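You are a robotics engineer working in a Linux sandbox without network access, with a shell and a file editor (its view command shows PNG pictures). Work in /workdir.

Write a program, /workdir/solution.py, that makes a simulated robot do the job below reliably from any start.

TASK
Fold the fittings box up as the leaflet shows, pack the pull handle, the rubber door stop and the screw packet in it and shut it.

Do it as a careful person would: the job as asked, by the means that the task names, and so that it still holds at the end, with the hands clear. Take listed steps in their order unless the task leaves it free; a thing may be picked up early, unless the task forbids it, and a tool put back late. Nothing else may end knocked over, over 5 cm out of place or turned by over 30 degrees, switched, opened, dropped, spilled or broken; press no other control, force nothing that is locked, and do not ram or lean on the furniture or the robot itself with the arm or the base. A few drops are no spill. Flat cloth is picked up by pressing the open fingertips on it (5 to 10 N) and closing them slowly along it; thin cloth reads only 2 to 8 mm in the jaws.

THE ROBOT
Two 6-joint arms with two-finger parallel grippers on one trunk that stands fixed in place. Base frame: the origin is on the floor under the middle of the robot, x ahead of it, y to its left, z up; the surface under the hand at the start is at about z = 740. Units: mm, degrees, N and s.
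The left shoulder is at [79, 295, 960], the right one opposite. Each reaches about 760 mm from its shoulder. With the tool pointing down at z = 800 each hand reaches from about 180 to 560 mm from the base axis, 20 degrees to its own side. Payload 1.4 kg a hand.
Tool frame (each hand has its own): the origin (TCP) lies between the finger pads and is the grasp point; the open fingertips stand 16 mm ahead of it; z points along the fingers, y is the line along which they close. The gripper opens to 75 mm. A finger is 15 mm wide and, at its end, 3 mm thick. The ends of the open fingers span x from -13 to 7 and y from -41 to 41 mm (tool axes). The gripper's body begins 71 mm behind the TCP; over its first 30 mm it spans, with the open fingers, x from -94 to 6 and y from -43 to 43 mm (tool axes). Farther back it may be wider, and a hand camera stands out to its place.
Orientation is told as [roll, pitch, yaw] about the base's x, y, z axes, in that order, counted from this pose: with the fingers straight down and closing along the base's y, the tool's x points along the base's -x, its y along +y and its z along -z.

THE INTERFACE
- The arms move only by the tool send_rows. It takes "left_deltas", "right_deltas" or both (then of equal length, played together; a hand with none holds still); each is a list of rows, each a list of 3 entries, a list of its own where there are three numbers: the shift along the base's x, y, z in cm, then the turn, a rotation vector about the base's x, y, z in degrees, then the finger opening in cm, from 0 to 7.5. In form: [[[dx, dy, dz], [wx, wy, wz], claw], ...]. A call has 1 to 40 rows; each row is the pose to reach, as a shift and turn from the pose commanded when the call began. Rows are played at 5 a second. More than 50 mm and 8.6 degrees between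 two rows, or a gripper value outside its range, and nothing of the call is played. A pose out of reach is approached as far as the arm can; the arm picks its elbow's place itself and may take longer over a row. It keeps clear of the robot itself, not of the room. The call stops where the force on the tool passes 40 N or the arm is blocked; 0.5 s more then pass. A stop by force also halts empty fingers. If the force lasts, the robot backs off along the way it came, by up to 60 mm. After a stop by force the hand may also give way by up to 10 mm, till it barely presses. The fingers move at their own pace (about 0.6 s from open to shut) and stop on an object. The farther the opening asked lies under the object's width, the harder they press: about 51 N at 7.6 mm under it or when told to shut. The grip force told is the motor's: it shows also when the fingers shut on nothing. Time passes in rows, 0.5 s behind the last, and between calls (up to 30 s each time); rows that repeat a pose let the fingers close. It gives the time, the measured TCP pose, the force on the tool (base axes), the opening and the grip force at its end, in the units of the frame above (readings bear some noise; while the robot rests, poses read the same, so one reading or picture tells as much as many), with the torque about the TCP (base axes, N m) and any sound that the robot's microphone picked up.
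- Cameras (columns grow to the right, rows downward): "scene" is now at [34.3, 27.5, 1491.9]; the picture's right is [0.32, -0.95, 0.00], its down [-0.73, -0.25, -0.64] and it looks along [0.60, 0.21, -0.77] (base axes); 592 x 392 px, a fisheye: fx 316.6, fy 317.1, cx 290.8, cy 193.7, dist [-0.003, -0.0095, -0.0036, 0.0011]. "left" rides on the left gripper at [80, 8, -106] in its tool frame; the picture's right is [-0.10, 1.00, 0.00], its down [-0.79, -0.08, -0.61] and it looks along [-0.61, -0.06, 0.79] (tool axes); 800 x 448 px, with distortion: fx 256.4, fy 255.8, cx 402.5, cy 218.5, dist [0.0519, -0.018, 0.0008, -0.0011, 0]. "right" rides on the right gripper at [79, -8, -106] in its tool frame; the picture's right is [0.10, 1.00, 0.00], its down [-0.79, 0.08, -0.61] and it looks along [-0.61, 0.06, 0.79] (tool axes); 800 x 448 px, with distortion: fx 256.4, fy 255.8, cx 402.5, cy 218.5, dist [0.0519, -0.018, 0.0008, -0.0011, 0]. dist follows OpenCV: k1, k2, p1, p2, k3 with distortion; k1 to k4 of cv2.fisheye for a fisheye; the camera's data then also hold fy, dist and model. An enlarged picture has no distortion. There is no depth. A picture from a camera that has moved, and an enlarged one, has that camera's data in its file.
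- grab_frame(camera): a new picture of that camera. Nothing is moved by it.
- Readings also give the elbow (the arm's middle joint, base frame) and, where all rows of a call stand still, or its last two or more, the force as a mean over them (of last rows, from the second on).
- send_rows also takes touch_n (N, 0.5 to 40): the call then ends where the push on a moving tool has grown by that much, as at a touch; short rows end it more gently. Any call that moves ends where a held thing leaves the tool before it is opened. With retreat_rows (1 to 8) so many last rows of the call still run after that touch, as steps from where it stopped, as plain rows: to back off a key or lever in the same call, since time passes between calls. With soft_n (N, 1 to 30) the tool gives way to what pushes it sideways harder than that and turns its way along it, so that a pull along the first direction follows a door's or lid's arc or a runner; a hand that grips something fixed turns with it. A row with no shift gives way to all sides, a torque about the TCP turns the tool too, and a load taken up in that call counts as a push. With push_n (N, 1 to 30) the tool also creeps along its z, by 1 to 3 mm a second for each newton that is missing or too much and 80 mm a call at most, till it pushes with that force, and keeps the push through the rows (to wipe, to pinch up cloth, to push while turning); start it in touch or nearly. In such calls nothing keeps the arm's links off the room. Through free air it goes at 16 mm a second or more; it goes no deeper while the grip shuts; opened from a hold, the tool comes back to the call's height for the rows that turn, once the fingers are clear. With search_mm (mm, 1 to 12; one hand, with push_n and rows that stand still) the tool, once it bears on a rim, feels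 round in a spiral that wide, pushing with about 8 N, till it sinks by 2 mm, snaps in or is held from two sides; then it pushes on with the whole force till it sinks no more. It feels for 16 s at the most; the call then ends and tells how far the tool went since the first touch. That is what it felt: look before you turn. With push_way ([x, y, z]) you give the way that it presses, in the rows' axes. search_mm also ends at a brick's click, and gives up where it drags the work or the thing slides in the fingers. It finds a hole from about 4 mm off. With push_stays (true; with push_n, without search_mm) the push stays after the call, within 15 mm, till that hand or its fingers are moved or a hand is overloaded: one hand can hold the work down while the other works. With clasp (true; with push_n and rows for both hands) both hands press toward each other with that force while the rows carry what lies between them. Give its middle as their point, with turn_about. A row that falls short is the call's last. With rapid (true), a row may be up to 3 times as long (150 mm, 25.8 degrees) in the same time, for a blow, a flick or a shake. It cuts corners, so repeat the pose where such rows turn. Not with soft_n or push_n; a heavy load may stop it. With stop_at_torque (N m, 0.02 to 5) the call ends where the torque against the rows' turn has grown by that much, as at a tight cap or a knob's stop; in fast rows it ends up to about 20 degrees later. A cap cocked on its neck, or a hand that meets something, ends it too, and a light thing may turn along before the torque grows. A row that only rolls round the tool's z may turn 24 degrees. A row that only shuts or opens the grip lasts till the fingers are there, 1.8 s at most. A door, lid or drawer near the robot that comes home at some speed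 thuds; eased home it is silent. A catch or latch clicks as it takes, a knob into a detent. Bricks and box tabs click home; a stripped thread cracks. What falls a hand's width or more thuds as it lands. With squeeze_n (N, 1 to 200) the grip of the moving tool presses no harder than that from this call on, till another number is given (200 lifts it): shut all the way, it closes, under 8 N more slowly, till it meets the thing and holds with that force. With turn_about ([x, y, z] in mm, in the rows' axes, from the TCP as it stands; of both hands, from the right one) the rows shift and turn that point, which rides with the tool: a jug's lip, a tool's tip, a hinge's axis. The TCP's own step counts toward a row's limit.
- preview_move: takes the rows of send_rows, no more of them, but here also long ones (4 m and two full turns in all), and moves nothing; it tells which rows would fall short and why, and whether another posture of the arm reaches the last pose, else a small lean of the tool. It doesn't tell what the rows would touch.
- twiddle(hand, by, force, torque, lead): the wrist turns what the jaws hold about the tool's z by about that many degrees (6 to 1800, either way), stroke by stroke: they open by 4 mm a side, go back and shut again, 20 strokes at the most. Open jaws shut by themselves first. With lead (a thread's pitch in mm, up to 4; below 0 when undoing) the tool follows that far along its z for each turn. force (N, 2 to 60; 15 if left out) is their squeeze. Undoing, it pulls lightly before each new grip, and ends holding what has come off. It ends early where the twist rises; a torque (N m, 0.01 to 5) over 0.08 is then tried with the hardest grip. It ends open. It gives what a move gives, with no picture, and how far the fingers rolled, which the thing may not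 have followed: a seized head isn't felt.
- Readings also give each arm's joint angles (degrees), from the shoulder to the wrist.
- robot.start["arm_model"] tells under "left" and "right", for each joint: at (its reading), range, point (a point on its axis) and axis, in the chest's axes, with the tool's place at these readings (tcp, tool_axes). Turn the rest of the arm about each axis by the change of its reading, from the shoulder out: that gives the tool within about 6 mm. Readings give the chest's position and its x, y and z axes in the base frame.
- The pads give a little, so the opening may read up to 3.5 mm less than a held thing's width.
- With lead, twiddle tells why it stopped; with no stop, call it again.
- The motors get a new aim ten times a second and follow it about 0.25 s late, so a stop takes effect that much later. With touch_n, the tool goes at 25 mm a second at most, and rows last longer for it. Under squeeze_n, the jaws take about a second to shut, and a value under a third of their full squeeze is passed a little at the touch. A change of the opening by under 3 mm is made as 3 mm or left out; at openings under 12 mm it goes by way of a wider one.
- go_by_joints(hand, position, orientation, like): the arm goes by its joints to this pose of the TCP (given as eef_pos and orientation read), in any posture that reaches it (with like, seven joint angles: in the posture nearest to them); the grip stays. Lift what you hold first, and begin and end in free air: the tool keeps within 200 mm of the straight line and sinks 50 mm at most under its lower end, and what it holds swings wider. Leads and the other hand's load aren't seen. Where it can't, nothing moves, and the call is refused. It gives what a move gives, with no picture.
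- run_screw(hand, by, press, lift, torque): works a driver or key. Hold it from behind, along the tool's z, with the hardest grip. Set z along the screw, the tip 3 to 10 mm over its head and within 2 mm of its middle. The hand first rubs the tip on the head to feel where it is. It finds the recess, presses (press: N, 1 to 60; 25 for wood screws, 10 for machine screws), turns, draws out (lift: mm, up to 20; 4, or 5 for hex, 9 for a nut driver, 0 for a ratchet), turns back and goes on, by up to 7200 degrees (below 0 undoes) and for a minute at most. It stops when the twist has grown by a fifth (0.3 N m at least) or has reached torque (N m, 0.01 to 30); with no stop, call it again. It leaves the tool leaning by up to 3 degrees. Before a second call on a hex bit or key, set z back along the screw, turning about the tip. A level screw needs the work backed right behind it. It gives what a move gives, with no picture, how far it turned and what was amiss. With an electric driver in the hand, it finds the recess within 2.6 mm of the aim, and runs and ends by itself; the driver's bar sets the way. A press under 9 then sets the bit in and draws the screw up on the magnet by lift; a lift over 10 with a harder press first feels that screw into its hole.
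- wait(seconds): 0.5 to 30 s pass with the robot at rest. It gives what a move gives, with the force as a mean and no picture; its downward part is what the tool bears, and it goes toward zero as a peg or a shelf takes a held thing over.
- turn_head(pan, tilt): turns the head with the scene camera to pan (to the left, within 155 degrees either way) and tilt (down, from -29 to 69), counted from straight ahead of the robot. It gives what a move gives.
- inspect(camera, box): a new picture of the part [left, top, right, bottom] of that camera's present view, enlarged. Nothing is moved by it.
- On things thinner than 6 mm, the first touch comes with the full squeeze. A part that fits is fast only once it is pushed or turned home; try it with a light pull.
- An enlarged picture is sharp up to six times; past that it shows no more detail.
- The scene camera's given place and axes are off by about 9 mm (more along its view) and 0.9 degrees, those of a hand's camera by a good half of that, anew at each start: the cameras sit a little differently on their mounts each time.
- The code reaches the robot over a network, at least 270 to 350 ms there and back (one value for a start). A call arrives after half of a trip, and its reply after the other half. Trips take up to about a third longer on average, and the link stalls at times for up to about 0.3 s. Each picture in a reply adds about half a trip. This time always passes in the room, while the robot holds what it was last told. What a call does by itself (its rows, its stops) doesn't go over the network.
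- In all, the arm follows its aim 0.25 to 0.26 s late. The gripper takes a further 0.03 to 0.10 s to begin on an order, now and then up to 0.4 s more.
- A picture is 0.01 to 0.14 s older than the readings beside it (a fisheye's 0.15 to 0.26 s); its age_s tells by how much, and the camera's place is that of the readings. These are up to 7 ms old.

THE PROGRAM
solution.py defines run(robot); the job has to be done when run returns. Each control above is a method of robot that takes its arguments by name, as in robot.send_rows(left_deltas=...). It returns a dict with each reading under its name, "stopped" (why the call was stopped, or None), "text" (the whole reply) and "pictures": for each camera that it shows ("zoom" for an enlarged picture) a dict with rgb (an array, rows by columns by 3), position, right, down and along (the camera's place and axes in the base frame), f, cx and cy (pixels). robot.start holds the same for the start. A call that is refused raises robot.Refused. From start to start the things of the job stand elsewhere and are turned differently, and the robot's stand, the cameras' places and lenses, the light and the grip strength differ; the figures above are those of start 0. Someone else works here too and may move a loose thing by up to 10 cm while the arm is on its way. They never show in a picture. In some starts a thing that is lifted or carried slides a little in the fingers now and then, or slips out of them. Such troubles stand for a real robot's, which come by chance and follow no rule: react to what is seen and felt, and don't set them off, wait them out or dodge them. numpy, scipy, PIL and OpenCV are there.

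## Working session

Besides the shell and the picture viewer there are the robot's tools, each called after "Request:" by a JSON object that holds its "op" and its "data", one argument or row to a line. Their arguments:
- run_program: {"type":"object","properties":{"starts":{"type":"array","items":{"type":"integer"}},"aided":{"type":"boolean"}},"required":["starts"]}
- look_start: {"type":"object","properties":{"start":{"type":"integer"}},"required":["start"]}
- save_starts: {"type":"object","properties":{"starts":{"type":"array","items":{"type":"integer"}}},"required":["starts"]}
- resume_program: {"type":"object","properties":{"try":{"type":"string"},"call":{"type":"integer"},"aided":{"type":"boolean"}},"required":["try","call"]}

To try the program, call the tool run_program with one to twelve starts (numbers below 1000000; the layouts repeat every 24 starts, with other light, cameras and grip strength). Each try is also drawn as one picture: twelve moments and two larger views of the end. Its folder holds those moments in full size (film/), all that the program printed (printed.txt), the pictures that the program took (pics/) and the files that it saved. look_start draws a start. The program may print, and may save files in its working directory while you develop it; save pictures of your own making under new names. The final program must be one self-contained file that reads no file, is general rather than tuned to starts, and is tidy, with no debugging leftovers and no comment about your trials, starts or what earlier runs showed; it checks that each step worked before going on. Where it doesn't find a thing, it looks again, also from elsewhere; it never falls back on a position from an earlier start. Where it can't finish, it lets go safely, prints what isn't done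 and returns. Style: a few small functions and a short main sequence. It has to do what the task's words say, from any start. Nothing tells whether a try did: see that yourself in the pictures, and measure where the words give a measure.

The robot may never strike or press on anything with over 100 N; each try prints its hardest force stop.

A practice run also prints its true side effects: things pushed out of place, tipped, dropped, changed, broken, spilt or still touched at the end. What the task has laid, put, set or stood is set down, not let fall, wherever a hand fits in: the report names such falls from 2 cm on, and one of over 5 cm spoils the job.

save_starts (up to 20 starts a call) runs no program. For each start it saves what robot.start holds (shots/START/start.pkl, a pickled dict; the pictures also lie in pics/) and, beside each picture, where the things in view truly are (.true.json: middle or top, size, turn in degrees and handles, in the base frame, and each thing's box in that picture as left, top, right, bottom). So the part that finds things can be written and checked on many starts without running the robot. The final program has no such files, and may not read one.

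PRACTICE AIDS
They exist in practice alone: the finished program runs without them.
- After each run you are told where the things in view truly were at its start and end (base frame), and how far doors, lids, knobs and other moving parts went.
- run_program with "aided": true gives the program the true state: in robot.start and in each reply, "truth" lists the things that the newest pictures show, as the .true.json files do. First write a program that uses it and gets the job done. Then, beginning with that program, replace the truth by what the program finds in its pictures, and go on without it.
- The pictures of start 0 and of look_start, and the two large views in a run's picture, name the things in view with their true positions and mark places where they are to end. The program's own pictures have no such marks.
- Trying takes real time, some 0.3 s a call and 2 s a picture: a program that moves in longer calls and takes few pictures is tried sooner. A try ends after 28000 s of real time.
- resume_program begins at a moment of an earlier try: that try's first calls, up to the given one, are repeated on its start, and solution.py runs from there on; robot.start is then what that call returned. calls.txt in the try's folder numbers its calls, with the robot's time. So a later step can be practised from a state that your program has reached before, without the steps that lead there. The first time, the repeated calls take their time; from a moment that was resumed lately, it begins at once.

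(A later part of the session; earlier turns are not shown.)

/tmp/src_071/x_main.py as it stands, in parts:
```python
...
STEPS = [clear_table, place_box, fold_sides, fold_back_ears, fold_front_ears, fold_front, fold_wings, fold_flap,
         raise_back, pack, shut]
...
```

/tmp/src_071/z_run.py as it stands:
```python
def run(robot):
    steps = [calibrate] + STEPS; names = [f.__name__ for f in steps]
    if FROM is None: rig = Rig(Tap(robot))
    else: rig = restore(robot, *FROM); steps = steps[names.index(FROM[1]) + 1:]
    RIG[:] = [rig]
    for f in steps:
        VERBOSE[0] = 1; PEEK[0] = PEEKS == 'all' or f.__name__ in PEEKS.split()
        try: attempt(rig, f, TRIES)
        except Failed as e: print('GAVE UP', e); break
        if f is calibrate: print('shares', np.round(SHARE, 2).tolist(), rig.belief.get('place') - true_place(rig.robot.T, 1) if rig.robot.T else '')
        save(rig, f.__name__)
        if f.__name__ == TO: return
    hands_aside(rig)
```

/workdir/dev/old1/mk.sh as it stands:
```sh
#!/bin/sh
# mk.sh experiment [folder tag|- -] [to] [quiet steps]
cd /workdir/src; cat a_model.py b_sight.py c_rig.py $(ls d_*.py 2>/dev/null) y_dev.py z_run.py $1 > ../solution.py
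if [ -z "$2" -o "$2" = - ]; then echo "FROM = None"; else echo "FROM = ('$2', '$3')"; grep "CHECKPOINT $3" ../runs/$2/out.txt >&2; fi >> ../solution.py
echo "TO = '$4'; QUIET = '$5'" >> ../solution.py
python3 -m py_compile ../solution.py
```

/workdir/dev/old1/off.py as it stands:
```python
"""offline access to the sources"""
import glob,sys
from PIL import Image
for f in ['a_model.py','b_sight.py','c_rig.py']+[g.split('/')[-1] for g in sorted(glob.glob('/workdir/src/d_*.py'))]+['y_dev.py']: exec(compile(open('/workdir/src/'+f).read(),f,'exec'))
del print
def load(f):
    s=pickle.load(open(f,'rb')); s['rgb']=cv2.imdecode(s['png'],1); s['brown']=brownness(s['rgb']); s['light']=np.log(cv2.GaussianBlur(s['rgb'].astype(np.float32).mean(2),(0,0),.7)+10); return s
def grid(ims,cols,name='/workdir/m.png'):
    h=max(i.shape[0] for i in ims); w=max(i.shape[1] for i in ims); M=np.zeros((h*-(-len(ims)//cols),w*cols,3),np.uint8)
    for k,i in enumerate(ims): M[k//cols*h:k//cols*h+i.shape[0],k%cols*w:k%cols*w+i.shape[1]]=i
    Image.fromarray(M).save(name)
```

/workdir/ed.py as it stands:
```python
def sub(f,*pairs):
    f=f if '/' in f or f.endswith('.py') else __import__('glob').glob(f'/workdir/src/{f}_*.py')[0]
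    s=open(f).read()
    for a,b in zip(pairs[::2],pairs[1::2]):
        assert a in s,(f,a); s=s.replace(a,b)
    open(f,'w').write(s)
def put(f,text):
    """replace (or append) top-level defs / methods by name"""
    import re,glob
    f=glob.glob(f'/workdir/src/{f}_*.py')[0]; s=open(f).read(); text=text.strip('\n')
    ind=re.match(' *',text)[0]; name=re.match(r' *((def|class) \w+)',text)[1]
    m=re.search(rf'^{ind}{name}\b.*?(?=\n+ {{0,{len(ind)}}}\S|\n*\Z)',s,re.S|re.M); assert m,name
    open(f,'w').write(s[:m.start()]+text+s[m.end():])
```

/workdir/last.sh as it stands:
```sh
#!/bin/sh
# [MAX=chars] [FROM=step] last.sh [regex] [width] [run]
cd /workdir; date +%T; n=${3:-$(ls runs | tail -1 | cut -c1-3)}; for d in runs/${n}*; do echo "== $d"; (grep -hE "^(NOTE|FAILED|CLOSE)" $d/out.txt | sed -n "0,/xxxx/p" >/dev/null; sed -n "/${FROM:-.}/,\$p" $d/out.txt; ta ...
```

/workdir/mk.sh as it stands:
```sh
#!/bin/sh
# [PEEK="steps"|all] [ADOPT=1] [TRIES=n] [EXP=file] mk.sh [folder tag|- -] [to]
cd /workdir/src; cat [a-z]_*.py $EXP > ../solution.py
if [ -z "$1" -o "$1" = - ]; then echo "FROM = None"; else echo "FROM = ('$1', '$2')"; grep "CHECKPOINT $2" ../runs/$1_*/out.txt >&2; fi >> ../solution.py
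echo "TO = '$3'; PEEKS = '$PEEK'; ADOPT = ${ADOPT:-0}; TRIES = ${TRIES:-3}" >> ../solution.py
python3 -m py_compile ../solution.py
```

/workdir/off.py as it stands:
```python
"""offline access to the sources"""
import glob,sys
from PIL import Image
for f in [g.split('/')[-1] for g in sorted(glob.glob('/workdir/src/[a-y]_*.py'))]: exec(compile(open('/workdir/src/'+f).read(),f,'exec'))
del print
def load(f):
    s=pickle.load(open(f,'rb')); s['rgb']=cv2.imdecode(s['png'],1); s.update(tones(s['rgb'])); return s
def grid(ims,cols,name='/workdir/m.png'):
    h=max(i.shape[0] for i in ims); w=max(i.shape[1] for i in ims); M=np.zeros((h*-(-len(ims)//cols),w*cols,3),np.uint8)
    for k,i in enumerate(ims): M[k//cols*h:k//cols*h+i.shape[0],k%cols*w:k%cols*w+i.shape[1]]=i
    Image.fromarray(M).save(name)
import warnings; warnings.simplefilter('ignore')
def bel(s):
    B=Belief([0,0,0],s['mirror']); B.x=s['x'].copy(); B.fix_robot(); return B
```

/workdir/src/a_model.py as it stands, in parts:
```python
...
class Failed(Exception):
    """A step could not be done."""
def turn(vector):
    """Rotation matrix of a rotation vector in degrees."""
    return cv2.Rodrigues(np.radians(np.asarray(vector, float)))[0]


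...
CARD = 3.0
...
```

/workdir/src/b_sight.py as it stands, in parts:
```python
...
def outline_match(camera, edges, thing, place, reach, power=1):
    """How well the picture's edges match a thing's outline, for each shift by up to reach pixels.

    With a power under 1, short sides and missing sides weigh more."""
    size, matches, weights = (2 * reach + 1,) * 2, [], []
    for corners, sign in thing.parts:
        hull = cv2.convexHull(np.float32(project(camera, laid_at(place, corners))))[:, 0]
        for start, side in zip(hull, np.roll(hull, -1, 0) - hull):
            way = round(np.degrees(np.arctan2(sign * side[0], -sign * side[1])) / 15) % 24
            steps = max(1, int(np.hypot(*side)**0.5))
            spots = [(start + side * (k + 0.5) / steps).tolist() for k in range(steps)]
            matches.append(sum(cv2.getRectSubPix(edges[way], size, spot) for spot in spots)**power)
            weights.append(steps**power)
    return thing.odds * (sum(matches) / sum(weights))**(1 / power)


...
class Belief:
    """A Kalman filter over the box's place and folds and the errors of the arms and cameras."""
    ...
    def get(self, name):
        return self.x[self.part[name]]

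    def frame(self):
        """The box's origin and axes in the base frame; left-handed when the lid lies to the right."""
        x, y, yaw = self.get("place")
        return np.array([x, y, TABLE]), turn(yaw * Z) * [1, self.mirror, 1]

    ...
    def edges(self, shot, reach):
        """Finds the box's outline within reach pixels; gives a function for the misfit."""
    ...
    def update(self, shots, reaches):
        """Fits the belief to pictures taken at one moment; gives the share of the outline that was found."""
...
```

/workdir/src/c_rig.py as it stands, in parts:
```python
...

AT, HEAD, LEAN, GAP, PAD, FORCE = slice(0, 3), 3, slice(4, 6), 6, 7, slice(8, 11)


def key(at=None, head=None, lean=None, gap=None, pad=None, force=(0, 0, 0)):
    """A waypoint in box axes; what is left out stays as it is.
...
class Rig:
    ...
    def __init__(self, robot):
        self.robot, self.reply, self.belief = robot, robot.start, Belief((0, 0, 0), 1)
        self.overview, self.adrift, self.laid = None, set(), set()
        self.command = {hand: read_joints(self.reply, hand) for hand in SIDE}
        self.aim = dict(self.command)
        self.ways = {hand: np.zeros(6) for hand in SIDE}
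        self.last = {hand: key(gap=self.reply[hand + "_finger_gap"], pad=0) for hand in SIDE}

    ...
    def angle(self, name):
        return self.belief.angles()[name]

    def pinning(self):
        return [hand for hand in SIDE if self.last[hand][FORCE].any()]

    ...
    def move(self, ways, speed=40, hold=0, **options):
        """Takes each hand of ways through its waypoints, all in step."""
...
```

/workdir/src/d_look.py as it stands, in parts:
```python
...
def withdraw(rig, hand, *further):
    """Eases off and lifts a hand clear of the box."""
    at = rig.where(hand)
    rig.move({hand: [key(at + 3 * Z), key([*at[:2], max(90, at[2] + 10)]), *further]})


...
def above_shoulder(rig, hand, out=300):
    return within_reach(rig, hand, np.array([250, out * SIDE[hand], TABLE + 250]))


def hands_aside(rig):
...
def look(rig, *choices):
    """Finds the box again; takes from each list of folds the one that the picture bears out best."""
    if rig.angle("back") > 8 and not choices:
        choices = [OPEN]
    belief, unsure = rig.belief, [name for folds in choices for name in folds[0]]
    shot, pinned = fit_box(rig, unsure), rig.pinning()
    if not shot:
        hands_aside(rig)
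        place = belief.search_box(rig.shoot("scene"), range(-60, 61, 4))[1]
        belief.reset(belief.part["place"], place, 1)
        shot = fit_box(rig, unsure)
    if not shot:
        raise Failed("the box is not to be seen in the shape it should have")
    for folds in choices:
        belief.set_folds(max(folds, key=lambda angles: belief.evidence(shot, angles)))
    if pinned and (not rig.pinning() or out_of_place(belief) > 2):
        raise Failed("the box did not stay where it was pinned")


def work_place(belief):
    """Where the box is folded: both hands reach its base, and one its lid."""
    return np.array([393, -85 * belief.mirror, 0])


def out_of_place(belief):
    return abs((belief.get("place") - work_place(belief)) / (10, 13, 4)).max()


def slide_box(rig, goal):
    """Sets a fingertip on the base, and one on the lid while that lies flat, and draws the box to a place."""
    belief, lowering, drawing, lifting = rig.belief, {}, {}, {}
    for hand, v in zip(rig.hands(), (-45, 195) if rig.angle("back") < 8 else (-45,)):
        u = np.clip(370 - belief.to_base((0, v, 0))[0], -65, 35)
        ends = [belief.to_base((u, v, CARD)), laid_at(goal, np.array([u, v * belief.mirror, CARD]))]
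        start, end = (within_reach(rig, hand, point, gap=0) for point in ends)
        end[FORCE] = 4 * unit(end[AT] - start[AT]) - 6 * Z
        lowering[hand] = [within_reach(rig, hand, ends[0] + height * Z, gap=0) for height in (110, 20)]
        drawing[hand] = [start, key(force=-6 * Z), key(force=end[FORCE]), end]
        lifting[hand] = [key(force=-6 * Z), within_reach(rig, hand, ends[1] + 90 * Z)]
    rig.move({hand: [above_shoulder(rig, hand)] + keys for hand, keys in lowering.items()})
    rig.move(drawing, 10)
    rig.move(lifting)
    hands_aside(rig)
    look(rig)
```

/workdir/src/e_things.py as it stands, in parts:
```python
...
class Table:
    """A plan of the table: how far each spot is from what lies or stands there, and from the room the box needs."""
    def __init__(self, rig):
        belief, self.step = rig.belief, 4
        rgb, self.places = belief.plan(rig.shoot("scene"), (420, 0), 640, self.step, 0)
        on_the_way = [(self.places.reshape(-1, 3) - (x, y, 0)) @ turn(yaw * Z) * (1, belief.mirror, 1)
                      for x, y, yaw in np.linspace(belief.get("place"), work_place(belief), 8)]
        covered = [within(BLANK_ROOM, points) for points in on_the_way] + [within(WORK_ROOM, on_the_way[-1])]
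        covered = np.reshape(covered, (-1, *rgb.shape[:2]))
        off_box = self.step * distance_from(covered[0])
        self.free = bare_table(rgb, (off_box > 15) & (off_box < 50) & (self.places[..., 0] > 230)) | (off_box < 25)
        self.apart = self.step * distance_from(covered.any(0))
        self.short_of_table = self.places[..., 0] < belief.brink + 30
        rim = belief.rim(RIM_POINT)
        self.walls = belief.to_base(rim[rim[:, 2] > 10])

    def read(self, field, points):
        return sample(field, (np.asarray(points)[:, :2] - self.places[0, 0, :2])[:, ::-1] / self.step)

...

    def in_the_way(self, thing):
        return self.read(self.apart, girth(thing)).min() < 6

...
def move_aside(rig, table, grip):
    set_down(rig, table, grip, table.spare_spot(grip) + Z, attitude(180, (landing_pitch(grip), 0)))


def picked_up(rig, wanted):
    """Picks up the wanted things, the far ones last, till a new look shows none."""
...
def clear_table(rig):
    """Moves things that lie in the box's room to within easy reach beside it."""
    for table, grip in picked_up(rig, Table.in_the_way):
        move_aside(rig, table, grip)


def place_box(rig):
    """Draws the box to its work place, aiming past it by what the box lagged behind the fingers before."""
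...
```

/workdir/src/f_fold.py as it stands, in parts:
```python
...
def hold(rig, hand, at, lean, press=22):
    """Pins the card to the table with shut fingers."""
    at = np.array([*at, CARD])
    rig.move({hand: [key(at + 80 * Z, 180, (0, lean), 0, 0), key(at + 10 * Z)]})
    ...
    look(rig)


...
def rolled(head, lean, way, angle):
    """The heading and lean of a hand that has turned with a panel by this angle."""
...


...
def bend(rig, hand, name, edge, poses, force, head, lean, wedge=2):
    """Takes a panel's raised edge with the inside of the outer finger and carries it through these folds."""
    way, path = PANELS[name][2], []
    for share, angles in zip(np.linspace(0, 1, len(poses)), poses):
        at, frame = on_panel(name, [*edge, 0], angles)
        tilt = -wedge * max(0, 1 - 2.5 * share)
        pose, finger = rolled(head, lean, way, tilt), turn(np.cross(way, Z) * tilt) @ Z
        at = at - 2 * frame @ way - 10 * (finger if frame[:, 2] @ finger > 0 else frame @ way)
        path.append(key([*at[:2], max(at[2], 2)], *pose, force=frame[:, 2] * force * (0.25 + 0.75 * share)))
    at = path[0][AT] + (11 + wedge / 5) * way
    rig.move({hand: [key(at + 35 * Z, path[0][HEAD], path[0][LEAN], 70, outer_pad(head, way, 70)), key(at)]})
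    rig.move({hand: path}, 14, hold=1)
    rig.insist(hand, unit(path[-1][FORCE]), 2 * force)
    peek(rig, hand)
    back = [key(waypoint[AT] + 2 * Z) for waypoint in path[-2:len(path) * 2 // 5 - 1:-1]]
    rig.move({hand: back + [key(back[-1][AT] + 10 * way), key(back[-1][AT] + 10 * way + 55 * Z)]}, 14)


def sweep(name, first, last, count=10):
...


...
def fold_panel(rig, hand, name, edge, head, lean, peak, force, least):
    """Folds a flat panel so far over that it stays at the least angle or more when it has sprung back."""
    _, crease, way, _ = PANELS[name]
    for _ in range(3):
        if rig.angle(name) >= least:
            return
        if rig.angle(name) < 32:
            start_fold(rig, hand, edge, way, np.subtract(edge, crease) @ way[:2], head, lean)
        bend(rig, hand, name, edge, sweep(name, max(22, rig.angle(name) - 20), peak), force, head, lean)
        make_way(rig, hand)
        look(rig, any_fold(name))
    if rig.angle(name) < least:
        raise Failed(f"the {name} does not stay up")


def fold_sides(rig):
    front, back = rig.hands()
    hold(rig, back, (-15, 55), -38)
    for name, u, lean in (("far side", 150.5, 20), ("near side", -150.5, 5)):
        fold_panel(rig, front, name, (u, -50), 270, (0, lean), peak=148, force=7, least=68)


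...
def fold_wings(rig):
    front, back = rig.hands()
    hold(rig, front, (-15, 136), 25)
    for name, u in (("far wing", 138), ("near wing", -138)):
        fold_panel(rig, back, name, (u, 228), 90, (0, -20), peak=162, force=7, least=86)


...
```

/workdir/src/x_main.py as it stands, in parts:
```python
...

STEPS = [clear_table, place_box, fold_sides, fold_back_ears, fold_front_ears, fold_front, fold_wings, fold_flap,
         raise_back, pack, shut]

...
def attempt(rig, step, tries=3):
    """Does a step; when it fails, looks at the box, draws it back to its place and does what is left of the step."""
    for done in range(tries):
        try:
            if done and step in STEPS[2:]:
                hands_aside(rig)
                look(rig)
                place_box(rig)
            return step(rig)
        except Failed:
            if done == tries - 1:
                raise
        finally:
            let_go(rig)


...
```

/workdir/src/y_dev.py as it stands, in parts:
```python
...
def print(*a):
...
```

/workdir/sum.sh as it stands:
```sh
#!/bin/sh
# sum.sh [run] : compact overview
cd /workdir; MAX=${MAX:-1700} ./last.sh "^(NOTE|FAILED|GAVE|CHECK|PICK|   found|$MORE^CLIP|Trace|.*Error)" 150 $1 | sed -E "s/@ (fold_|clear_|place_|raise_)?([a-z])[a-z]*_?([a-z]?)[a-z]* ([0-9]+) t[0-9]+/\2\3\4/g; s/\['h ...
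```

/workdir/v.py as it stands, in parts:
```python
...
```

Request:
{"op": "resume_program", "data": {
  "try": "075_start20",
  "call": 81,
  "aided": true
}}

```text
start 20: the program ran to its end; ended at 225 s after 7 calls; force stops 0; side effects: fit box is still touched; picture: runs/076_start20/film.png
truly, at the start (base frame, mm): fittings box middle [395.0, 34.0, 741.0], turned -7.0 degrees; pull handle middle [637.0, 175.0, 750.0], turned 119.0 degrees; fittings box inside top [395.0, 35.0, 743.0], turned -7.0 degrees; rubber door stop middle [595.0, 321.0, 750.0], turned 71.0 degrees; screw packet middle [636.0, -31.0, 750.0], turned 104.0 degrees; fittings box wall top middle [378.0, -94.0, 741.0], turned to -0.0 degrees (shut 90.0, open 0.0); fittings box front wall middle [381.0, -67.0, 741.0], turned to -0.0 degrees (shut 90.0, open 0.0); fittings box left lid wing middle [306.0, 247.0, 741.0], turned to 0.0 degrees (shut 90.0, open 0.0); fittings box left front ear middle [256.0, -52.0, 741.0], turned to -0.0 degrees (shut 90.0, open 0.0); fittings box inner wall middle [374.0, -122.0, 741.0], turned to -0.0 degrees (shut 90.0, open 0.0); fittings box left back ear middle [283.0, 150.0, 741.0], turned to 0.0 degrees (shut 90.0, open 0.0); fittings box lid middle [420.0, 229.0, 741.0], turned to 0.0 degrees (shut 90.0, open 0.0); fittings box back wall middle [408.0, 134.0, 741.0], turned to -0.0 degrees (shut 90.0, open 0.0); fittings box left side middle [269.0, 50.0, 741.0], turned to 0.0 degrees (shut 90.0, open 0.0); fittings box lid flap middle [432.0, 320.0, 741.0], turned to 0.0 degrees (shut 90.0, open 0.0); fittings box right front ear middle [506.0, -84.0, 741.0], turned to -0.0 degrees (shut 90.0, open 0.0)
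truly, at the end (base frame, mm): fittings box middle [392.0, -87.0, 741.0], turned -1.0 degrees; pull handle middle [383.0, 370.0, 750.0], turned -179.0 degrees; fittings box inside top [392.0, -85.0, 743.0], turned -1.0 degrees; rubber door stop middle [595.0, 321.0, 750.0], turned 71.0 degrees; screw packet middle [540.0, -278.0, 750.0], turned 91.0 degrees; fittings box back wall middle [393.0, 14.0, 742.0], turned to 0.1 degrees (shut 90.0, open 0.0); fittings box right side middle [517.0, -88.0, 746.0], turned to 11.6 degrees (shut 90.0, open 0.0); fittings box right front ear middle [516.0, -190.0, 746.0], turned to 0.0 degrees (shut 90.0, open 0.0); fittings box front wall middle [391.0, -188.0, 742.0], turned to 0.1 degrees (shut 90.0, open 0.0); fittings box left back ear middle [267.0, 15.0, 742.0], turned to 0.1 degrees (shut 90.0, open 0.0); fittings box wall top middle [390.0, -216.0, 742.0], turned to 0.0 degrees (shut 90.0, open 0.0); fittings box lid middle [393.0, 110.0, 742.0], turned to -0.1 degrees (shut 90.0, open 0.0); fittings box left side middle [265.0, -86.0, 742.0], turned to 0.1 degrees (shut 90.0, open 0.0); fittings box right back ear middle [518.0, 13.0, 746.0], turned to 0.0 degrees (shut 90.0, open 0.0); fittings box inner wall middle [390.0, -243.0, 742.0], turned to 0.0 degrees (shut 90.0, open 0.0); fittings box left lid wing middle [278.0, 115.0, 742.0], turned to 0.1 degrees (shut 90.0, open 0.0)
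truly, parts that move: fittings box wall top turns from 90 (shut) to 0 (open) degrees: -0 at the start, -0 to -0 on the way, 0 at the end; fittings box front wall turns from 90 (shut) to 0 (open) degrees: -0 at the start, -0 to 0.1 on the way, 0.1 at the end; fittings box left lid wing turns from 90 (shut) to 0 (open) degrees: 0 at the start, 0 to 0.1 on the way, 0.1 at the end; fittings box left front ear turns from 90 (shut) to 0 (open) degrees: -0 at the start, -0 to -0 on the way, 0 at the end; fittings box inner wall turns from 90 (shut) to 0 (open) degrees: -0 at the start, -0 to -0 on the way, 0 at the end; fittings box left back ear turns from 90 (shut) to 0 (open) degrees: 0 at the start, 0 to 0.1 on the way, 0.1 at the end; fittings box lid turns from 90 (shut) to 0 (open) degrees: 0 at the start, -0.1 to 0 on the way, -0.1 at the end; fittings box back wall turns from 90 (shut) to 0 (open) degrees: -0 at the start, -0 to 0.1 on the way, 0.1 at the end
```

```bash
cd /workdir; cat runs/076_start20/out.txt; python3 v.py 2 700 076_start20:082:n:200,60,600,284 076_start20:084:n:200,60,600,284 076_start20:086:n:200,60,600,284 076_start20:088:n:200,60,600,284
```

```text
   T 82 fs=8 x=392 y=-87 
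83 r at=157 -50 8 o=270 -2 20 d=-3 -1 -2 f=0 0 0 F=0 0 -2 g=70
   T 84  
85 r at=145 -50 8 o=270 -2 20 d=4 2 7 f=-1 0 2 F=-6 0 2 g=70
   T 86 fs=12 
87 r at=133 -50 27 o=270 -1 20 d=-10 3 1 f=-2 0 2 F=-6 -1 1 g=70
   T 88  
```

View /workdir/m.png

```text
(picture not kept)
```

```bash
cd /workdir; cat ed.py; cp -r src /tmp/src_075; python3 - <<'E'
from ed import *
put('f','''def hold(rig, hand, at, lean, press=22, edge=0):
    """Brings the box to its work place and pins it to the table there with shut fingers."""
    place_box(rig, edge)
    if hand not in rig.pinning():
        at = np.array([*at, CARD])
        rig.move({hand: [key(at + 80 * Z, 180, (0, lean), 0, 0), key(at + 10 * Z)]})
        rig.move({hand: [key(at), key(force=-press * Z)]}, 12)
        look(rig)
''')
sub('f','''        tilt = -wedge * max(0, 1 - 2.5 * share)
        pose, finger = rolled(head, lean, way, tilt), turn(np.cross(way, Z) * tilt) @ Z
''','''        low = max(0, 1 - 2.5 * share)
        pose, finger = rolled(head, lean, way, -wedge * low), turn(np.cross(Z, way) * wedge * low) @ Z
''','''        path.append(key([*at[:2], max(at[2], 2)], *pose, force=frame[:, 2] * force * (0.25 + 0.75 * share)))
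''','''        push = min(2 * share, 0.25 + 0.75 * share) * Z - 0.45 * low * way
        path.append(key([*at[:2], max(at[2], 2)], *pose, force=force * frame @ push))
''','sweep(name, max(22, rig.angle(name) - 20), peak)','sweep(name, 10, peak, 11)',
'''    hold(rig, back, (-15, 55), -38)
    for name, u, lean in (("far side", 150.5, 20), ("near side", -150.5, 5)):
''','''    for name, u, lean in (("far side", 150.5, 20), ("near side", -150.5, 5)):
        hold(rig, back, (-15, 55), -38, edge=u)
''','''    hold(rig, front, (-15, 136), 25)
    for name, u in (("far wing", 138), ("near wing", -138)):
''','''    for name, u in (("far wing", 138), ("near wing", -138)):
        hold(rig, front, (-15, 136), 25, edge=u)
''')
sub('b','matches.append(sum(cv2.getRectSubPix(edges[way], size, spot) for spot in spots)**power)','matches.append(abs(sum(cv2.getRectSubPix(edges[way], size, spot) for spot in spots))**power)')
sub('c','self.overview, self.adrift, self.laid = None, set(), set()','self.overview, self.adrift, self.laid = None, set(), set()\n        self.work_x, self.free_to = WORK_X, np.inf')
sub('c','slice(8, 11)\n','slice(8, 11)\nWORK_X = 393\n')
put('d','''def work_place(rig):
    """Where the box is folded: both hands reach its base, and one its lid."""
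    return np.array([rig.work_x, -85 * rig.belief.mirror, 0])
''')
put('d','''def out_of_place(rig):
    return abs((rig.belief.get("place") - work_place(rig)) / (10, 13, 4)).max()
''')
sub('d','out_of_place(belief) > 2','out_of_place(rig) > 2','''    rig.move({hand: [above_shoulder(rig, hand)] + keys''','''    for hand in rig.pinning():
        withdraw(rig, hand)
    rig.move({hand: [above_shoulder(rig, hand)] + keys''')
sub('e','work_place(belief)','work_place(rig)','''    def in_the_way(self, thing):''','''    def free_to(self):
        """The x up to which nothing stands behind the box's work place."""
        x, y, _ = self.places[~self.free].T
        return x[(x > WORK_X + 100) & (abs(y) < 200)].min(initial=np.inf)

    def in_the_way(self, thing):''','''    for table, grip in picked_up(rig, Table.in_the_way):
        move_aside(rig, table, grip)
''','''    for table, grip in picked_up(rig, Table.in_the_way):
        move_aside(rig, table, grip)
    rig.free_to = Table(rig).free_to()
''')
put('e','''def place_box(rig, edge=0):
    """Draws the box to its work place, or so much nearer that a finger has room beyond the edge at this u.

    A second draw aims past the place by what the box lagged behind the fingers."""
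    rig.work_x = np.clip(rig.free_to - edge - 24, WORK_X - 38, WORK_X)
    goal = work_place(rig)
    for lag in (0, 0.7, 0.7, 1, 1):
        if out_of_place(rig) > 1:
            slide_box(rig, goal + lag * np.clip(goal - rig.belief.get("place"), (-20, -20, -5), (20, 20, 5)))
    if out_of_place(rig) > 1:
        raise Failed("the box could not be drawn into reach")
''')
sub('x','''STEPS = [clear_table, place_box, fold_sides, fold_back_ears, fold_front_ears, fold_front, fold_wings, fold_flap,
         raise_back, pack, shut]''','''STEPS = [clear_table, fold_sides, fold_back_ears, fold_front_ears, fold_front, fold_wings, fold_flap, raise_back,
         pack, shut]''','''            if done and step in STEPS[2:]:
                hands_aside(rig)
                look(rig)
                place_box(rig)
''','''            if done and step in STEPS[1:]:
                hands_aside(rig)
                look(rig)
                place_box(rig)
''')
E
cat > lf2.py <<'E'
from off import *
class R: pass
for s in range(24):
    for d in sorted(glob.glob(f'runs/0[67]*_start{s}/ck_clear_table.pkl'))[-3:]:
        _,b,n=pickle.load(open(d,'rb')); f=d.rsplit('/',1)[0]
        c=[x for x in sorted(glob.glob(f+'/shots/*.pkl')) if int(x[-7:-4])<=n]
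        sh=next((z for z in map(load,c[::-1]) if z['name']=='scene' and not z['args']),None)
        if sh is None: continue
        r=R(); r.belief=Belief([0,0,0],1); r.belief.__dict__.update(b); r.shoot=lambda n:sh; r.work_x=393
        print(s,f[5:8],Table(r).free_to(),end='; ')
E
python3 lf2.py
```

```text
def sub(f,*pairs):
    f=f if '/' in f or f.endswith('.py') else __import__('glob').glob(f'/workdir/src/{f}_*.py')[0]
    s=open(f).read()
    for a,b in zip(pairs[::2],pairs[1::2]):
        assert a in s,(f,a); s=s.replace(a,b)
    open(f,'w').write(s)
def put(f,text):
    """replace (or append) top-level defs / methods by name"""
    import re,glob
    f=glob.glob(f'/workdir/src/{f}_*.py')[0]; s=open(f).read(); text=text.strip('\n')
    ind=re.match(' *',text)[0]; name=re.match(r' *((def|class) \w+)',text)[1]
    m=re.search(rf'^{ind}{name}\b.*?(?=\n+ {{0,{len(ind)}}}\S|\n*\Z)',s,re.S|re.M); assert m,name
    open(f,'w').write(s[:m.start()]+text+s[m.end():])
0 075 608.0; 1 075 716.0; 2 071 496.0; 2 075 496.0; 3 071 640.0; 3 075 640.0; 4 069 604.0; 5 075 704.0; 7 069 652.0; 9 069 624.0; 9 071 624.0; 9 075 624.0; 10 069 568.0; 10 071 568.0; 11 075 496.0; 18 071 640.0; 19 071 524.0; 20 075 676.0; 
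```

```bash
cd /workdir; grep -n "free_to - edge" src/e_things.py; sed -i 's/rig.free_to - edge - 24/rig.free_to - edge - 5/' src/e_things.py; grep -n "free_to - edge" src/e_things.py; ADOPT=0 PEEK="fold_front shut" TRIES=3 ./mk.sh - -; df -h /workdir | tail -1
```

```text
221:    rig.work_x = np.clip(rig.free_to - edge - 24, WORK_X - 38, WORK_X)
221:    rig.work_x = np.clip(rig.free_to - edge - 5, WORK_X - 38, WORK_X)
/dev/vda        252G  8.0G   74G  10% /
```

Request:
{"op": "run_program", "data": {
  "starts": [2,21,4,6],
  "aided": true
}}

```text
start 2: the program ran to its end; ended at 978 s after 344 calls; force stops 0; side effects: none; picture: runs/077_start2/film.png
truly, at the start (base frame, mm): fittings box middle [345.0, 123.0, 741.0], turned 153.0 degrees; pull handle middle [246.0, 372.0, 750.0], turned 102.0 degrees; fittings box inside top [344.0, 121.0, 743.0], turned 153.0 degrees; rubber door stop middle [517.0, 322.0, 750.0], turned 25.0 degrees; screw packet middle [452.0, -214.0, 750.0], turned -142.0 degrees; fittings box right front ear middle [279.0, 272.0, 741.0], turned to -0.0 degrees (shut 90.0, open 0.0); fittings box lid middle [254.0, -52.0, 741.0], turned to 0.0 degrees (shut 90.0, open 0.0); fittings box inner wall middle [416.0, 262.0, 741.0], turned to -0.0 degrees (shut 90.0, open 0.0); fittings box wall top middle [404.0, 238.0, 741.0], turned to -0.0 degrees (shut 90.0, open 0.0); fittings box back wall middle [298.0, 33.0, 741.0], turned to -0.0 degrees (shut 90.0, open 0.0); fittings box front wall middle [391.0, 213.0, 741.0], turned to -0.0 degrees (shut 90.0, open 0.0); fittings box right side middle [232.0, 181.0, 741.0], turned to 0.0 degrees (shut 90.0, open 0.0); electric cross screwdriver middle [434.0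, 570.0, 899.0], turned -90.0 degrees; fittings box right lid wing middle [150.0, -2.0, 741.0], turned to 0.0 degrees (shut 90.0, open 0.0); fittings box left lid wing middle [356.0, -108.0, 741.0], turned to 0.0 degrees (shut 90.0, open 0.0); fittings box lid flap middle [212.0, -134.0, 741.0], turned to 0.0 degrees (shut 90.0, open 0.0)
truly, at the end (base frame, mm): fittings box middle [391.0, 96.0, 741.0], turned 179.0 degrees; fittings box inside top [391.0, 94.0, 743.0], turned 179.0 degrees; electric cross screwdriver middle [434.0, 570.0, 899.0], turned -90.0 degrees; screw block middle [320.0, 590.0, 750.0], turned -90.0 degrees; tool block middle [435.0, 570.0, 775.0], turned -90.0 degrees; fittings box wall top middle [393.0, 169.0, 791.0], turned to 86.7 degrees (shut 90.0, open 0.0); fittings box front wall middle [393.0, 173.0, 766.0], turned to 89.4 degrees (shut 90.0, open 0.0); fittings box inner wall middle [393.0, 165.0, 767.0], turned to 92.4 degrees (shut 90.0, open 0.0); fittings box lid flap middle [392.0, 161.0, 764.0], turned to 84.6 degrees (shut 90.0, open 0.0); fittings box right side middle [290.0, 98.0, 766.0], turned to 89.7 degrees (shut 90.0, open 0.0); fittings box right lid wing middle [294.0, 93.0, 768.0], turned to 88.5 degrees (shut 90.0, open 0.0)
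truly, parts that move: fittings box right front ear turns from 90 (shut) to 0 (open) degrees: -0 at the start, -12.3 to 139.1 on the way, 89.6 at the end; fittings box lid turns from 90 (shut) to 0 (open) degrees: 0 at the start, -0.7 to 95.1 on the way, 95.1 at the end; fittings box inner wall turns from 90 (shut) to 0 (open) degrees: -0 at the start, -0 to 108.4 on the way, 92.4 at the end; fittings box wall top turns from 90 (shut) to 0 (open) degrees: -0 at the start, -0 to 91.5 on the way, 86.7 at the end; fittings box back wall turns from 90 (shut) to 0 (open) degrees: -0 at the start, -1.2 to 90.5 on the way, 87.6 at the end; fittings box front wall turns from 90 (shut) to 0 (open) degrees: -0 at the start, -0.1 to 90.6 on the way, 89.4 at the end; fittings box right side turns from 90 (shut) to 0 (open) degrees: 0 at the start, 0 to 140.7 on the way, 89.7 at the end; fittings box right lid wing turns from 90 (shut) to 0 (open) degrees: 0 at the start, 0 to 168.6 on the way, 88.5 at the end

start 21: the program ran to its end; ended at 902 s after 324 calls; force stops 0; side effects: none; picture: runs/077_start21/film.png
truly, at the start (base frame, mm): fittings box middle [351.0, 10.0, 741.0], turned -163.0 degrees; pull handle middle [398.0, 366.0, 750.0], turned -40.0 degrees; fittings box inside top [351.0, 9.0, 743.0], turned -163.0 degrees; rubber door stop middle [573.0, 356.0, 750.0], turned 89.0 degrees; screw packet middle [567.0, -317.0, 750.0], turned -9.0 degrees; fittings box inner wall middle [306.0, 160.0, 741.0], turned to -0.0 degrees (shut 90.0, open 0.0); fittings box wall top middle [314.0, 134.0, 741.0], turned to -0.0 degrees (shut 90.0, open 0.0); fittings box front wall middle [322.0, 107.0, 741.0], turned to -0.0 degrees (shut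 90.0, open 0.0); fittings box left front ear middle [442.0, 145.0, 741.0], turned to -0.0 degrees (shut 90.0, open 0.0); fittings box right side middle [230.0, -26.0, 741.0], turned to 0.0 degrees (shut 90.0, open 0.0); fittings box right back ear middle [259.0, -122.0, 741.0], turned to 0.0 degrees (shut 90.0, open 0.0); fittings box back wall middle [380.0, -87.0, 741.0], turned to -0.0 degrees (shut 90.0, open 0.0); fittings box right front ear middle [201.0, 72.0, 741.0], turned to -0.0 degrees (shut 90.0, open 0.0); fittings box right lid wing middle [298.0, -215.0, 741.0], turned to 0.0 degrees (shut 90.0, open 0.0); fittings box left side middle [472.0, 47.0, 741.0], turned to 0.0 degrees (shut 90.0, open 0.0); fittings box lid middle [408.0, -179.0, 741.0], turned to 0.0 degrees (shut 90.0, open 0.0)
truly, at the end (base frame, mm): fittings box middle [385.0, 101.0, 741.0], turned -178.0 degrees; fittings box inside top [385.0, 99.0, 743.0], turned -178.0 degrees; electric cross screwdriver middle [434.0, 520.0, 899.0], turned -90.0 degrees; screw block middle [320.0, 540.0, 750.0], turned -90.0 degrees; tool block middle [435.0, 520.0, 775.0], turned -90.0 degrees; hub cap middle [250.0, 655.0, 745.0], turned 0.0 degrees; fittings box right front ear middle [310.0, 171.0, 766.0], turned to 89.6 degrees (shut 90.0, open 0.0); fittings box wall top middle [382.0, 174.0, 791.0], turned to 86.1 degrees (shut 90.0, open 0.0); fittings box front wall middle [382.0, 177.0, 766.0], turned to 89.4 degrees (shut 90.0, open 0.0); fittings box inner wall middle [382.0, 170.0, 767.0], turned to 93.1 degrees (shut 90.0, open 0.0); fittings box lid flap middle [382.0, 166.0, 764.0], turned to 84.7 degrees (shut 90.0, open 0.0); fittings box right side middle [283.0, 97.0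, 766.0], turned to 89.7 degrees (shut 90.0, open 0.0); fittings box right lid wing middle [288.0, 92.0, 768.0], turned to 88.7 degrees (shut 90.0, open 0.0)
truly, parts that move: fittings box inner wall turns from 90 (shut) to 0 (open) degrees: -0 at the start, -0 to 105 on the way, 93.1 at the end; fittings box wall top turns from 90 (shut) to 0 (open) degrees: -0 at the start, -0 to 98.2 on the way, 86.1 at the end; fittings box front wall turns from 90 (shut) to 0 (open) degrees: -0 at the start, -0.1 to 90.6 on the way, 89.4 at the end; fittings box left front ear turns from 90 (shut) to 0 (open) degrees: -0 at the start, -5.9 to 140.4 on the way, 89.6 at the end; fittings box right side turns from 90 (shut) to 0 (open) degrees: 0 at the start, 0 to 138.7 on the way, 89.7 at the end; fittings box right back ear turns from 90 (shut) to 0 (open) degrees: 0 at the start, -7.3 to 164.2 on the way, 89.8 at the end; fittings box back wall turns from 90 (shut) to 0 (open) degrees: -0 at the start, -0.6 to 90.5 on the way, 87.6 at the end; fittings box right front ear turns from 90 (shut) to 0 (open) degrees: -0 at the start, -7.3 to 140.5 on the way, 89.6 at the end

start 4: the program ran to its end; ended at 914 s after 336 calls; force stops 0; side effects: none; picture: runs/077_start4/film.png
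truly, at the start (base frame, mm): fittings box middle [369.0, 29.0, 741.0], turned 156.0 degrees; pull handle middle [519.0, 348.0, 750.0], turned -47.0 degrees; fittings box inside top [368.0, 28.0, 743.0], turned 156.0 degrees; rubber door stop middle [329.0, 322.0, 750.0], turned -165.0 degrees; screw packet middle [448.0, -376.0, 750.0], turned -45.0 degrees; fittings box back wall middle [327.0, -63.0, 741.0], turned to -0.0 degrees (shut 90.0, open 0.0); fittings box lid middle [288.0, -151.0, 741.0], turned to 0.0 degrees (shut 90.0, open 0.0); hanger screw middle [370.0, 503.0, 762.0], turned 0.0 degrees; hanger screw middle [370.0, 478.0, 762.0], turned 0.0 degrees; hanger screw middle [370.0, 528.0, 762.0], turned 0.0 degrees; hanger screw middle [370.0, 453.0, 762.0], turned 0.0 degrees; hub cap middle [300.0, 605.0, 745.0], turned 0.0 degrees; electric cross screwdriver middle [484.0, 470.0, 899.0], turned -90.0 degrees; screw block middle [370.0, 490.0, 750.0], turned -90.0 degrees; fittings box left lid wing middle [392.0, -201.0, 741.0], turned to 0.0 degrees (shut 90.0, open 0.0); fittings box left back ear middle [442.0, -114.0, 741.0], turned to 0.0 degrees (shut 90.0, open 0.0)
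truly, at the end (base frame, mm): fittings box middle [391.0, 96.0, 741.0], turned 179.0 degrees; fittings box inside top [391.0, 94.0, 743.0], turned 179.0 degrees; electric cross screwdriver middle [484.0, 470.0, 899.0], turned -90.0 degrees; hanger screw middle [370.0, 478.0, 762.0], turned 0.0 degrees; hanger screw middle [370.0, 453.0, 762.0], turned 0.0 degrees; hanger screw middle [370.0, 503.0, 762.0], turned 0.0 degrees; way bar (green end pushed in: it drives in; red: o middle [479.0, 470.0, 848.0], slid to 5.0 (shut -5.0, open 5.0); screw block middle [370.0, 490.0, 750.0], turned -90.0 degrees; electric cross screwdriver shaft middle [485.0, 470.0, 795.0], turned to -0.0 degrees (shut 0.0, open 360.0); tool block middle [485.0, 470.0, 775.0], turned -90.0 degrees; nylon wheel middle [300.0, 730.0, 745.0], turned -90.0 degrees; fittings box right front ear middle [319.0, 170.0, 766.0], turned to 89.6 degrees (shut 90.0, open 0.0); fittings box wall top middle [392.0, 169.0, 791.0], turned to 87.2 degrees (shut 90.0, open 0.0); fittings box front wall middle [392.0, 172.0, 766.0], turned to 89.4 degrees (shut 90.0, open 0.0); fittings box inner wall middle [392.0, 165.0, 767.0], turned to 92.0 degrees (shut 90.0, open 0.0); fittings box lid flap middle [392.0, 161.0, 764.0], turned to 84.6 degrees (shut 90.0, open 0.0)
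truly, parts that move: fittings box back wall turns from 90 (shut) to 0 (open) degrees: -0 at the start, -1.2 to 90.5 on the way, 87.6 at the end; fittings box lid turns from 90 (shut) to 0 (open) degrees: 0 at the start, -0.4 to 95.1 on the way, 95.1 at the end; fittings box left lid wing turns from 90 (shut) to 0 (open) degrees: 0 at the start, 0 to 172 on the way, 91.6 at the end; fittings box left back ear turns from 90 (shut) to 0 (open) degrees: 0 at the start, -14.5 to 164.9 on the way, 89.6 at the end; way bar (green end pushed in: it drives in; red: o slides from -5 (shut) to 5 (open) mm: 5 at the start, 5 to 5 on the way, 5 at the end; electric cross screwdriver shaft turns from 0 (shut) to 360 (open) degrees: -0 at the start, -0 to -0 on the way, -0 at the end; fittings box lid flap turns from 90 (shut) to 0 (open) degrees: 0 at the start, 0 to 106.3 on the way, 84.6 at the end; fittings box right front ear turns from 90 (shut) to 0 (open) degrees: -0 at the start, -12.1 to 141.9 on the way, 89.6 at the end

start 6: the program ran to its end; ended at 946 s after 344 calls; force stops 0; side effects: none; picture: runs/077_start6/film.png
truly, at the start (base frame, mm): fittings box middle [443.0, -149.0, 741.0], turned -4.0 degrees; pull handle middle [544.0, 216.0, 750.0], turned -77.0 degrees; fittings box inside top [443.0, -147.0, 743.0], turned -4.0 degrees; rubber door stop middle [256.0, 159.0, 750.0], turned -69.0 degrees; screw packet middle [472.0, -443.0, 750.0], turned -23.0 degrees; fittings box left lid wing middle [342.0, 59.0, 741.0], turned to 0.0 degrees (shut 90.0, open 0.0); fittings box left back ear middle [325.0, -40.0, 741.0], turned to 0.0 degrees (shut 90.0, open 0.0); fittings box left front ear middle [310.0, -242.0, 741.0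], turned to -0.0 degrees (shut 90.0, open 0.0); fittings box left side middle [317.0, -140.0, 741.0], turned to 0.0 degrees (shut 90.0, open 0.0); fittings box lid middle [457.0, 48.0, 741.0], turned to 0.0 degrees (shut 90.0, open 0.0); fittings box front wall middle [436.0, -250.0, 741.0], turned to -0.0 degrees (shut 90.0, open 0.0); fittings box back wall middle [450.0, -48.0, 741.0], turned to -0.0 degrees (shut 90.0, open 0.0); fittings box wall top middle [434.0, -278.0, 741.0], turned to -0.0 degrees (shut 90.0, open 0.0); fittings box inner wall middle [432.0, -305.0, 741.0], turned to -0.0 degrees (shut 90.0, open 0.0); fittings box lid flap middle [464.0, 139.0, 741.0], turned to 0.0 degrees (shut 90.0, open 0.0); fittings box right front ear middle [562.0, -260.0, 741.0], turned to -0.0 degrees (shut 90.0, open 0.0)
truly, at the end (base frame, mm): fittings box middle [400.0, -110.0, 741.0], turned -1.0 degrees; rubber door stop middle [344.0, -118.0, 753.0], turned -10.0 degrees; electric cross screwdriver middle [485.0, 423.0, 899.0], turned -99.0 degrees; screw block middle [370.0, 440.0, 750.0], turned -90.0 degrees; tool block middle [485.0, 420.0, 775.0], turned -90.0 degrees; nylon wheel middle [300.0, 680.0, 745.0], turned -90.0 degrees; fittings box wall top middle [399.0, -184.0, 791.0], turned to 82.5 degrees (shut 90.0, open 0.0); nylon wheel middle [300.0, 755.0, 745.0], turned -90.0 degrees; fittings box front wall middle [399.0, -187.0, 766.0], turned to 89.5 degrees (shut 90.0, open 0.0); fittings box inner wall middle [399.0, -180.0, 767.0], turned to 96.6 degrees (shut 90.0, open 0.0); fittings box lid flap middle [399.0, -175.0, 765.0], turned to 85.2 degrees (shut 90.0, open 0.0); fittings box left side middle [299.0, -108.0, 766.0], turned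 to 89.6 degrees (shut 90.0, open 0.0); fittings box left lid wing middle [303.0, -104.0, 769.0], turned to 89.2 degrees (shut 90.0, open 0.0)
truly, parts that move: fittings box left lid wing turns from 90 (shut) to 0 (open) degrees: 0 at the start, 0 to 170.8 on the way, 89.2 at the end; fittings box left back ear turns from 90 (shut) to 0 (open) degrees: 0 at the start, -7.9 to 165.1 on the way, 89.8 at the end; fittings box left front ear turns from 90 (shut) to 0 (open) degrees: -0 at the start, -7.9 to 138 on the way, 89.6 at the end; fittings box left side turns from 90 (shut) to 0 (open) degrees: 0 at the start, 0 to 139 on the way, 89.6 at the end; fittings box lid turns from 90 (shut) to 0 (open) degrees: 0 at the start, -0.7 to 94.5 on the way, 94.5 at the end; fittings box front wall turns from 90 (shut) to 0 (open) degrees: -0 at the start, -0.1 to 91.9 on the way, 89.5 at the end; fittings box back wall turns from 90 (shut) to 0 (open) degrees: -0 at the start, -1.3 to 90.5 on the way, 87.7 at the end; fittings box wall top turns from 90 (shut) to 0 (open) degrees: -0 at the start, -0.5 to 87.9 on the way, 82.5 at the end
```

```bash
cd /workdir; ./sum.sh; cat > miss.py <<'E'
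import glob,re,sys
for d in sorted(glob.glob(f'runs/{sys.argv[1]}_start*')):
    L=open(d+'/out.txt').read().split('\n'); o=[]
    for i,l in enumerate(L):
        m=re.match(r'(\d+) . at=(-?9[04]) (-50|228) 3 o=\S+ (-?\d) \S+ d=(\S+) .*g=(\d+)',l)
        if m: o.append(f"{'f' if m[2][0]!='-' else 'n'}{'s' if m[3]=='-50' else 'w'}")
        m=re.match(r'(\d+) . at=(-?1[456]\d) (-50|228) 2 o=.* d=(\S+) \S+ (\S+)',l)
        if m:
            e=next(filter(None,(re.search(r'd=(\S+)',x) for x in L[i+1:]))); o.append(('MISS' if abs(int(e[1]))>30 else 'b')+';')
    print(d[5:],*o, re.findall(r'saw ((?:fs|ns|fw|nw|flap)=\S+) fit',' '.join(L)))
E
python3 miss.py 077
```

```text
00:52:56
== runs/077_start2
c25; found 29 pull [252,367,102] 0.66/0.46 e8 rubb [523,319,0] 0.86/0.36 e7 scre [459,-217,36] 0.72/0.23 e8;37 scre c17 p12 g39; found 46 scre [398,-299,0] 0.78/0.23 e4;t47;s93;be117;fe141;180 CLICK;f185;w223;f238;b255;268 pull c14 p12 g16; found 277 pull [390,59,177] 0.89/0.54 e9;285 rubb c0 p12 g35; found 294 rubb [343,115,0] 0.91/0.47 e8;302 scre c10 p12 g39; found 311 scre [414,108,0] 0.93/0.24 e9;p311;s343;
== runs/077_start21
c25; found 29 pull [411,356,138] 0.88/0.45 e16 rubb [589,343,0] 0.88/0.40 e21 scre [562,-329,168] 0.82/0.35 e13;37 pull c16 p12 g16; found 46 pull [348,331,3] 0.87/0.43 e16;t47;s82;be106;fe130;169 CLICK;f174;w203;f218;b235;248 pull c0 p12 g16; found 257 pull [387,54,0] 0.92/0.47 e12;265 rubb c0 p12 g35; found 274 rubb [337,106,0] 0.92/0.44 e11;282 scre c16 p12 g39; found 291 scre [411,100,0] 0.93/0.22 e13;p291;s323;
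== runs/077_start4
c25; found 29 pull [525,346,135] 0.71/0.44 e6 rubb [336,321,0] 0.90/0.45 e7 scre [453,-375,138] 0.66/0.32 e6;37 rubb c0 p12 g35; found 46 rubb [304,316,0] 0.88/0.45 e7;t47;s93;be117;fe141;181 CLICK;f186;w214;f229;b246;260 pull c37 p12 g16; found 269 pull [394,56,0] 0.85/0.45 e7;277 rubb c0 p12 g35; found 286 rubb [344,111,0] 0.91/0.49 e8;294 scre c34 p12 g39; found 303 scre [417,112,0] 0.90/0.30 e9;p303;s335;
== runs/077_start6
c25; found 29 pull [537,217,102] 0.80/0.51 e7 rubb [249,161,0] 0.92/0.45 e7 scre [468,-438,156] 0.77/0.32 e6;37 pull c17 p0 g16; found 46 pull [367,288,0] 0.72/0.49 e10;56 rubb c1 p12 g36; found 65 rubb [532,267,0] 0.87/0.45 e7;t66;s96;be120;fe149;193 CLICK;f198;w222;f237;b255;268 pull c0 p12 g16; found 277 pull [386,-60,0] 0.89/0.48 e5;285 rubb c0 p12 g36; found 294 rubb [339,-112,0] 0.92/0.44 e5;302 scre c17 p12 g39; found 311 scre [408,-123,0] 0.92/0.29 e4;p311;s343;
077_start2 fs b; ns b; fw b; nw b; ['fs=78', 'ns=76', 'fw=88', 'nw=88', 'flap=54']
077_start21 fs b; ns b; fw b; nw b; ['fs=74', 'ns=70', 'fw=92', 'nw=88', 'flap=46']
077_start4 fs fs b; ns b; fw fw b; nw b; ['fs=78', 'ns=74', 'fw=94', 'nw=88', 'flap=52']
077_start6 fs b; ns b; fw b; nw b; ['fs=76', 'ns=70', 'fw=92', 'nw=88', 'flap=50']
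```

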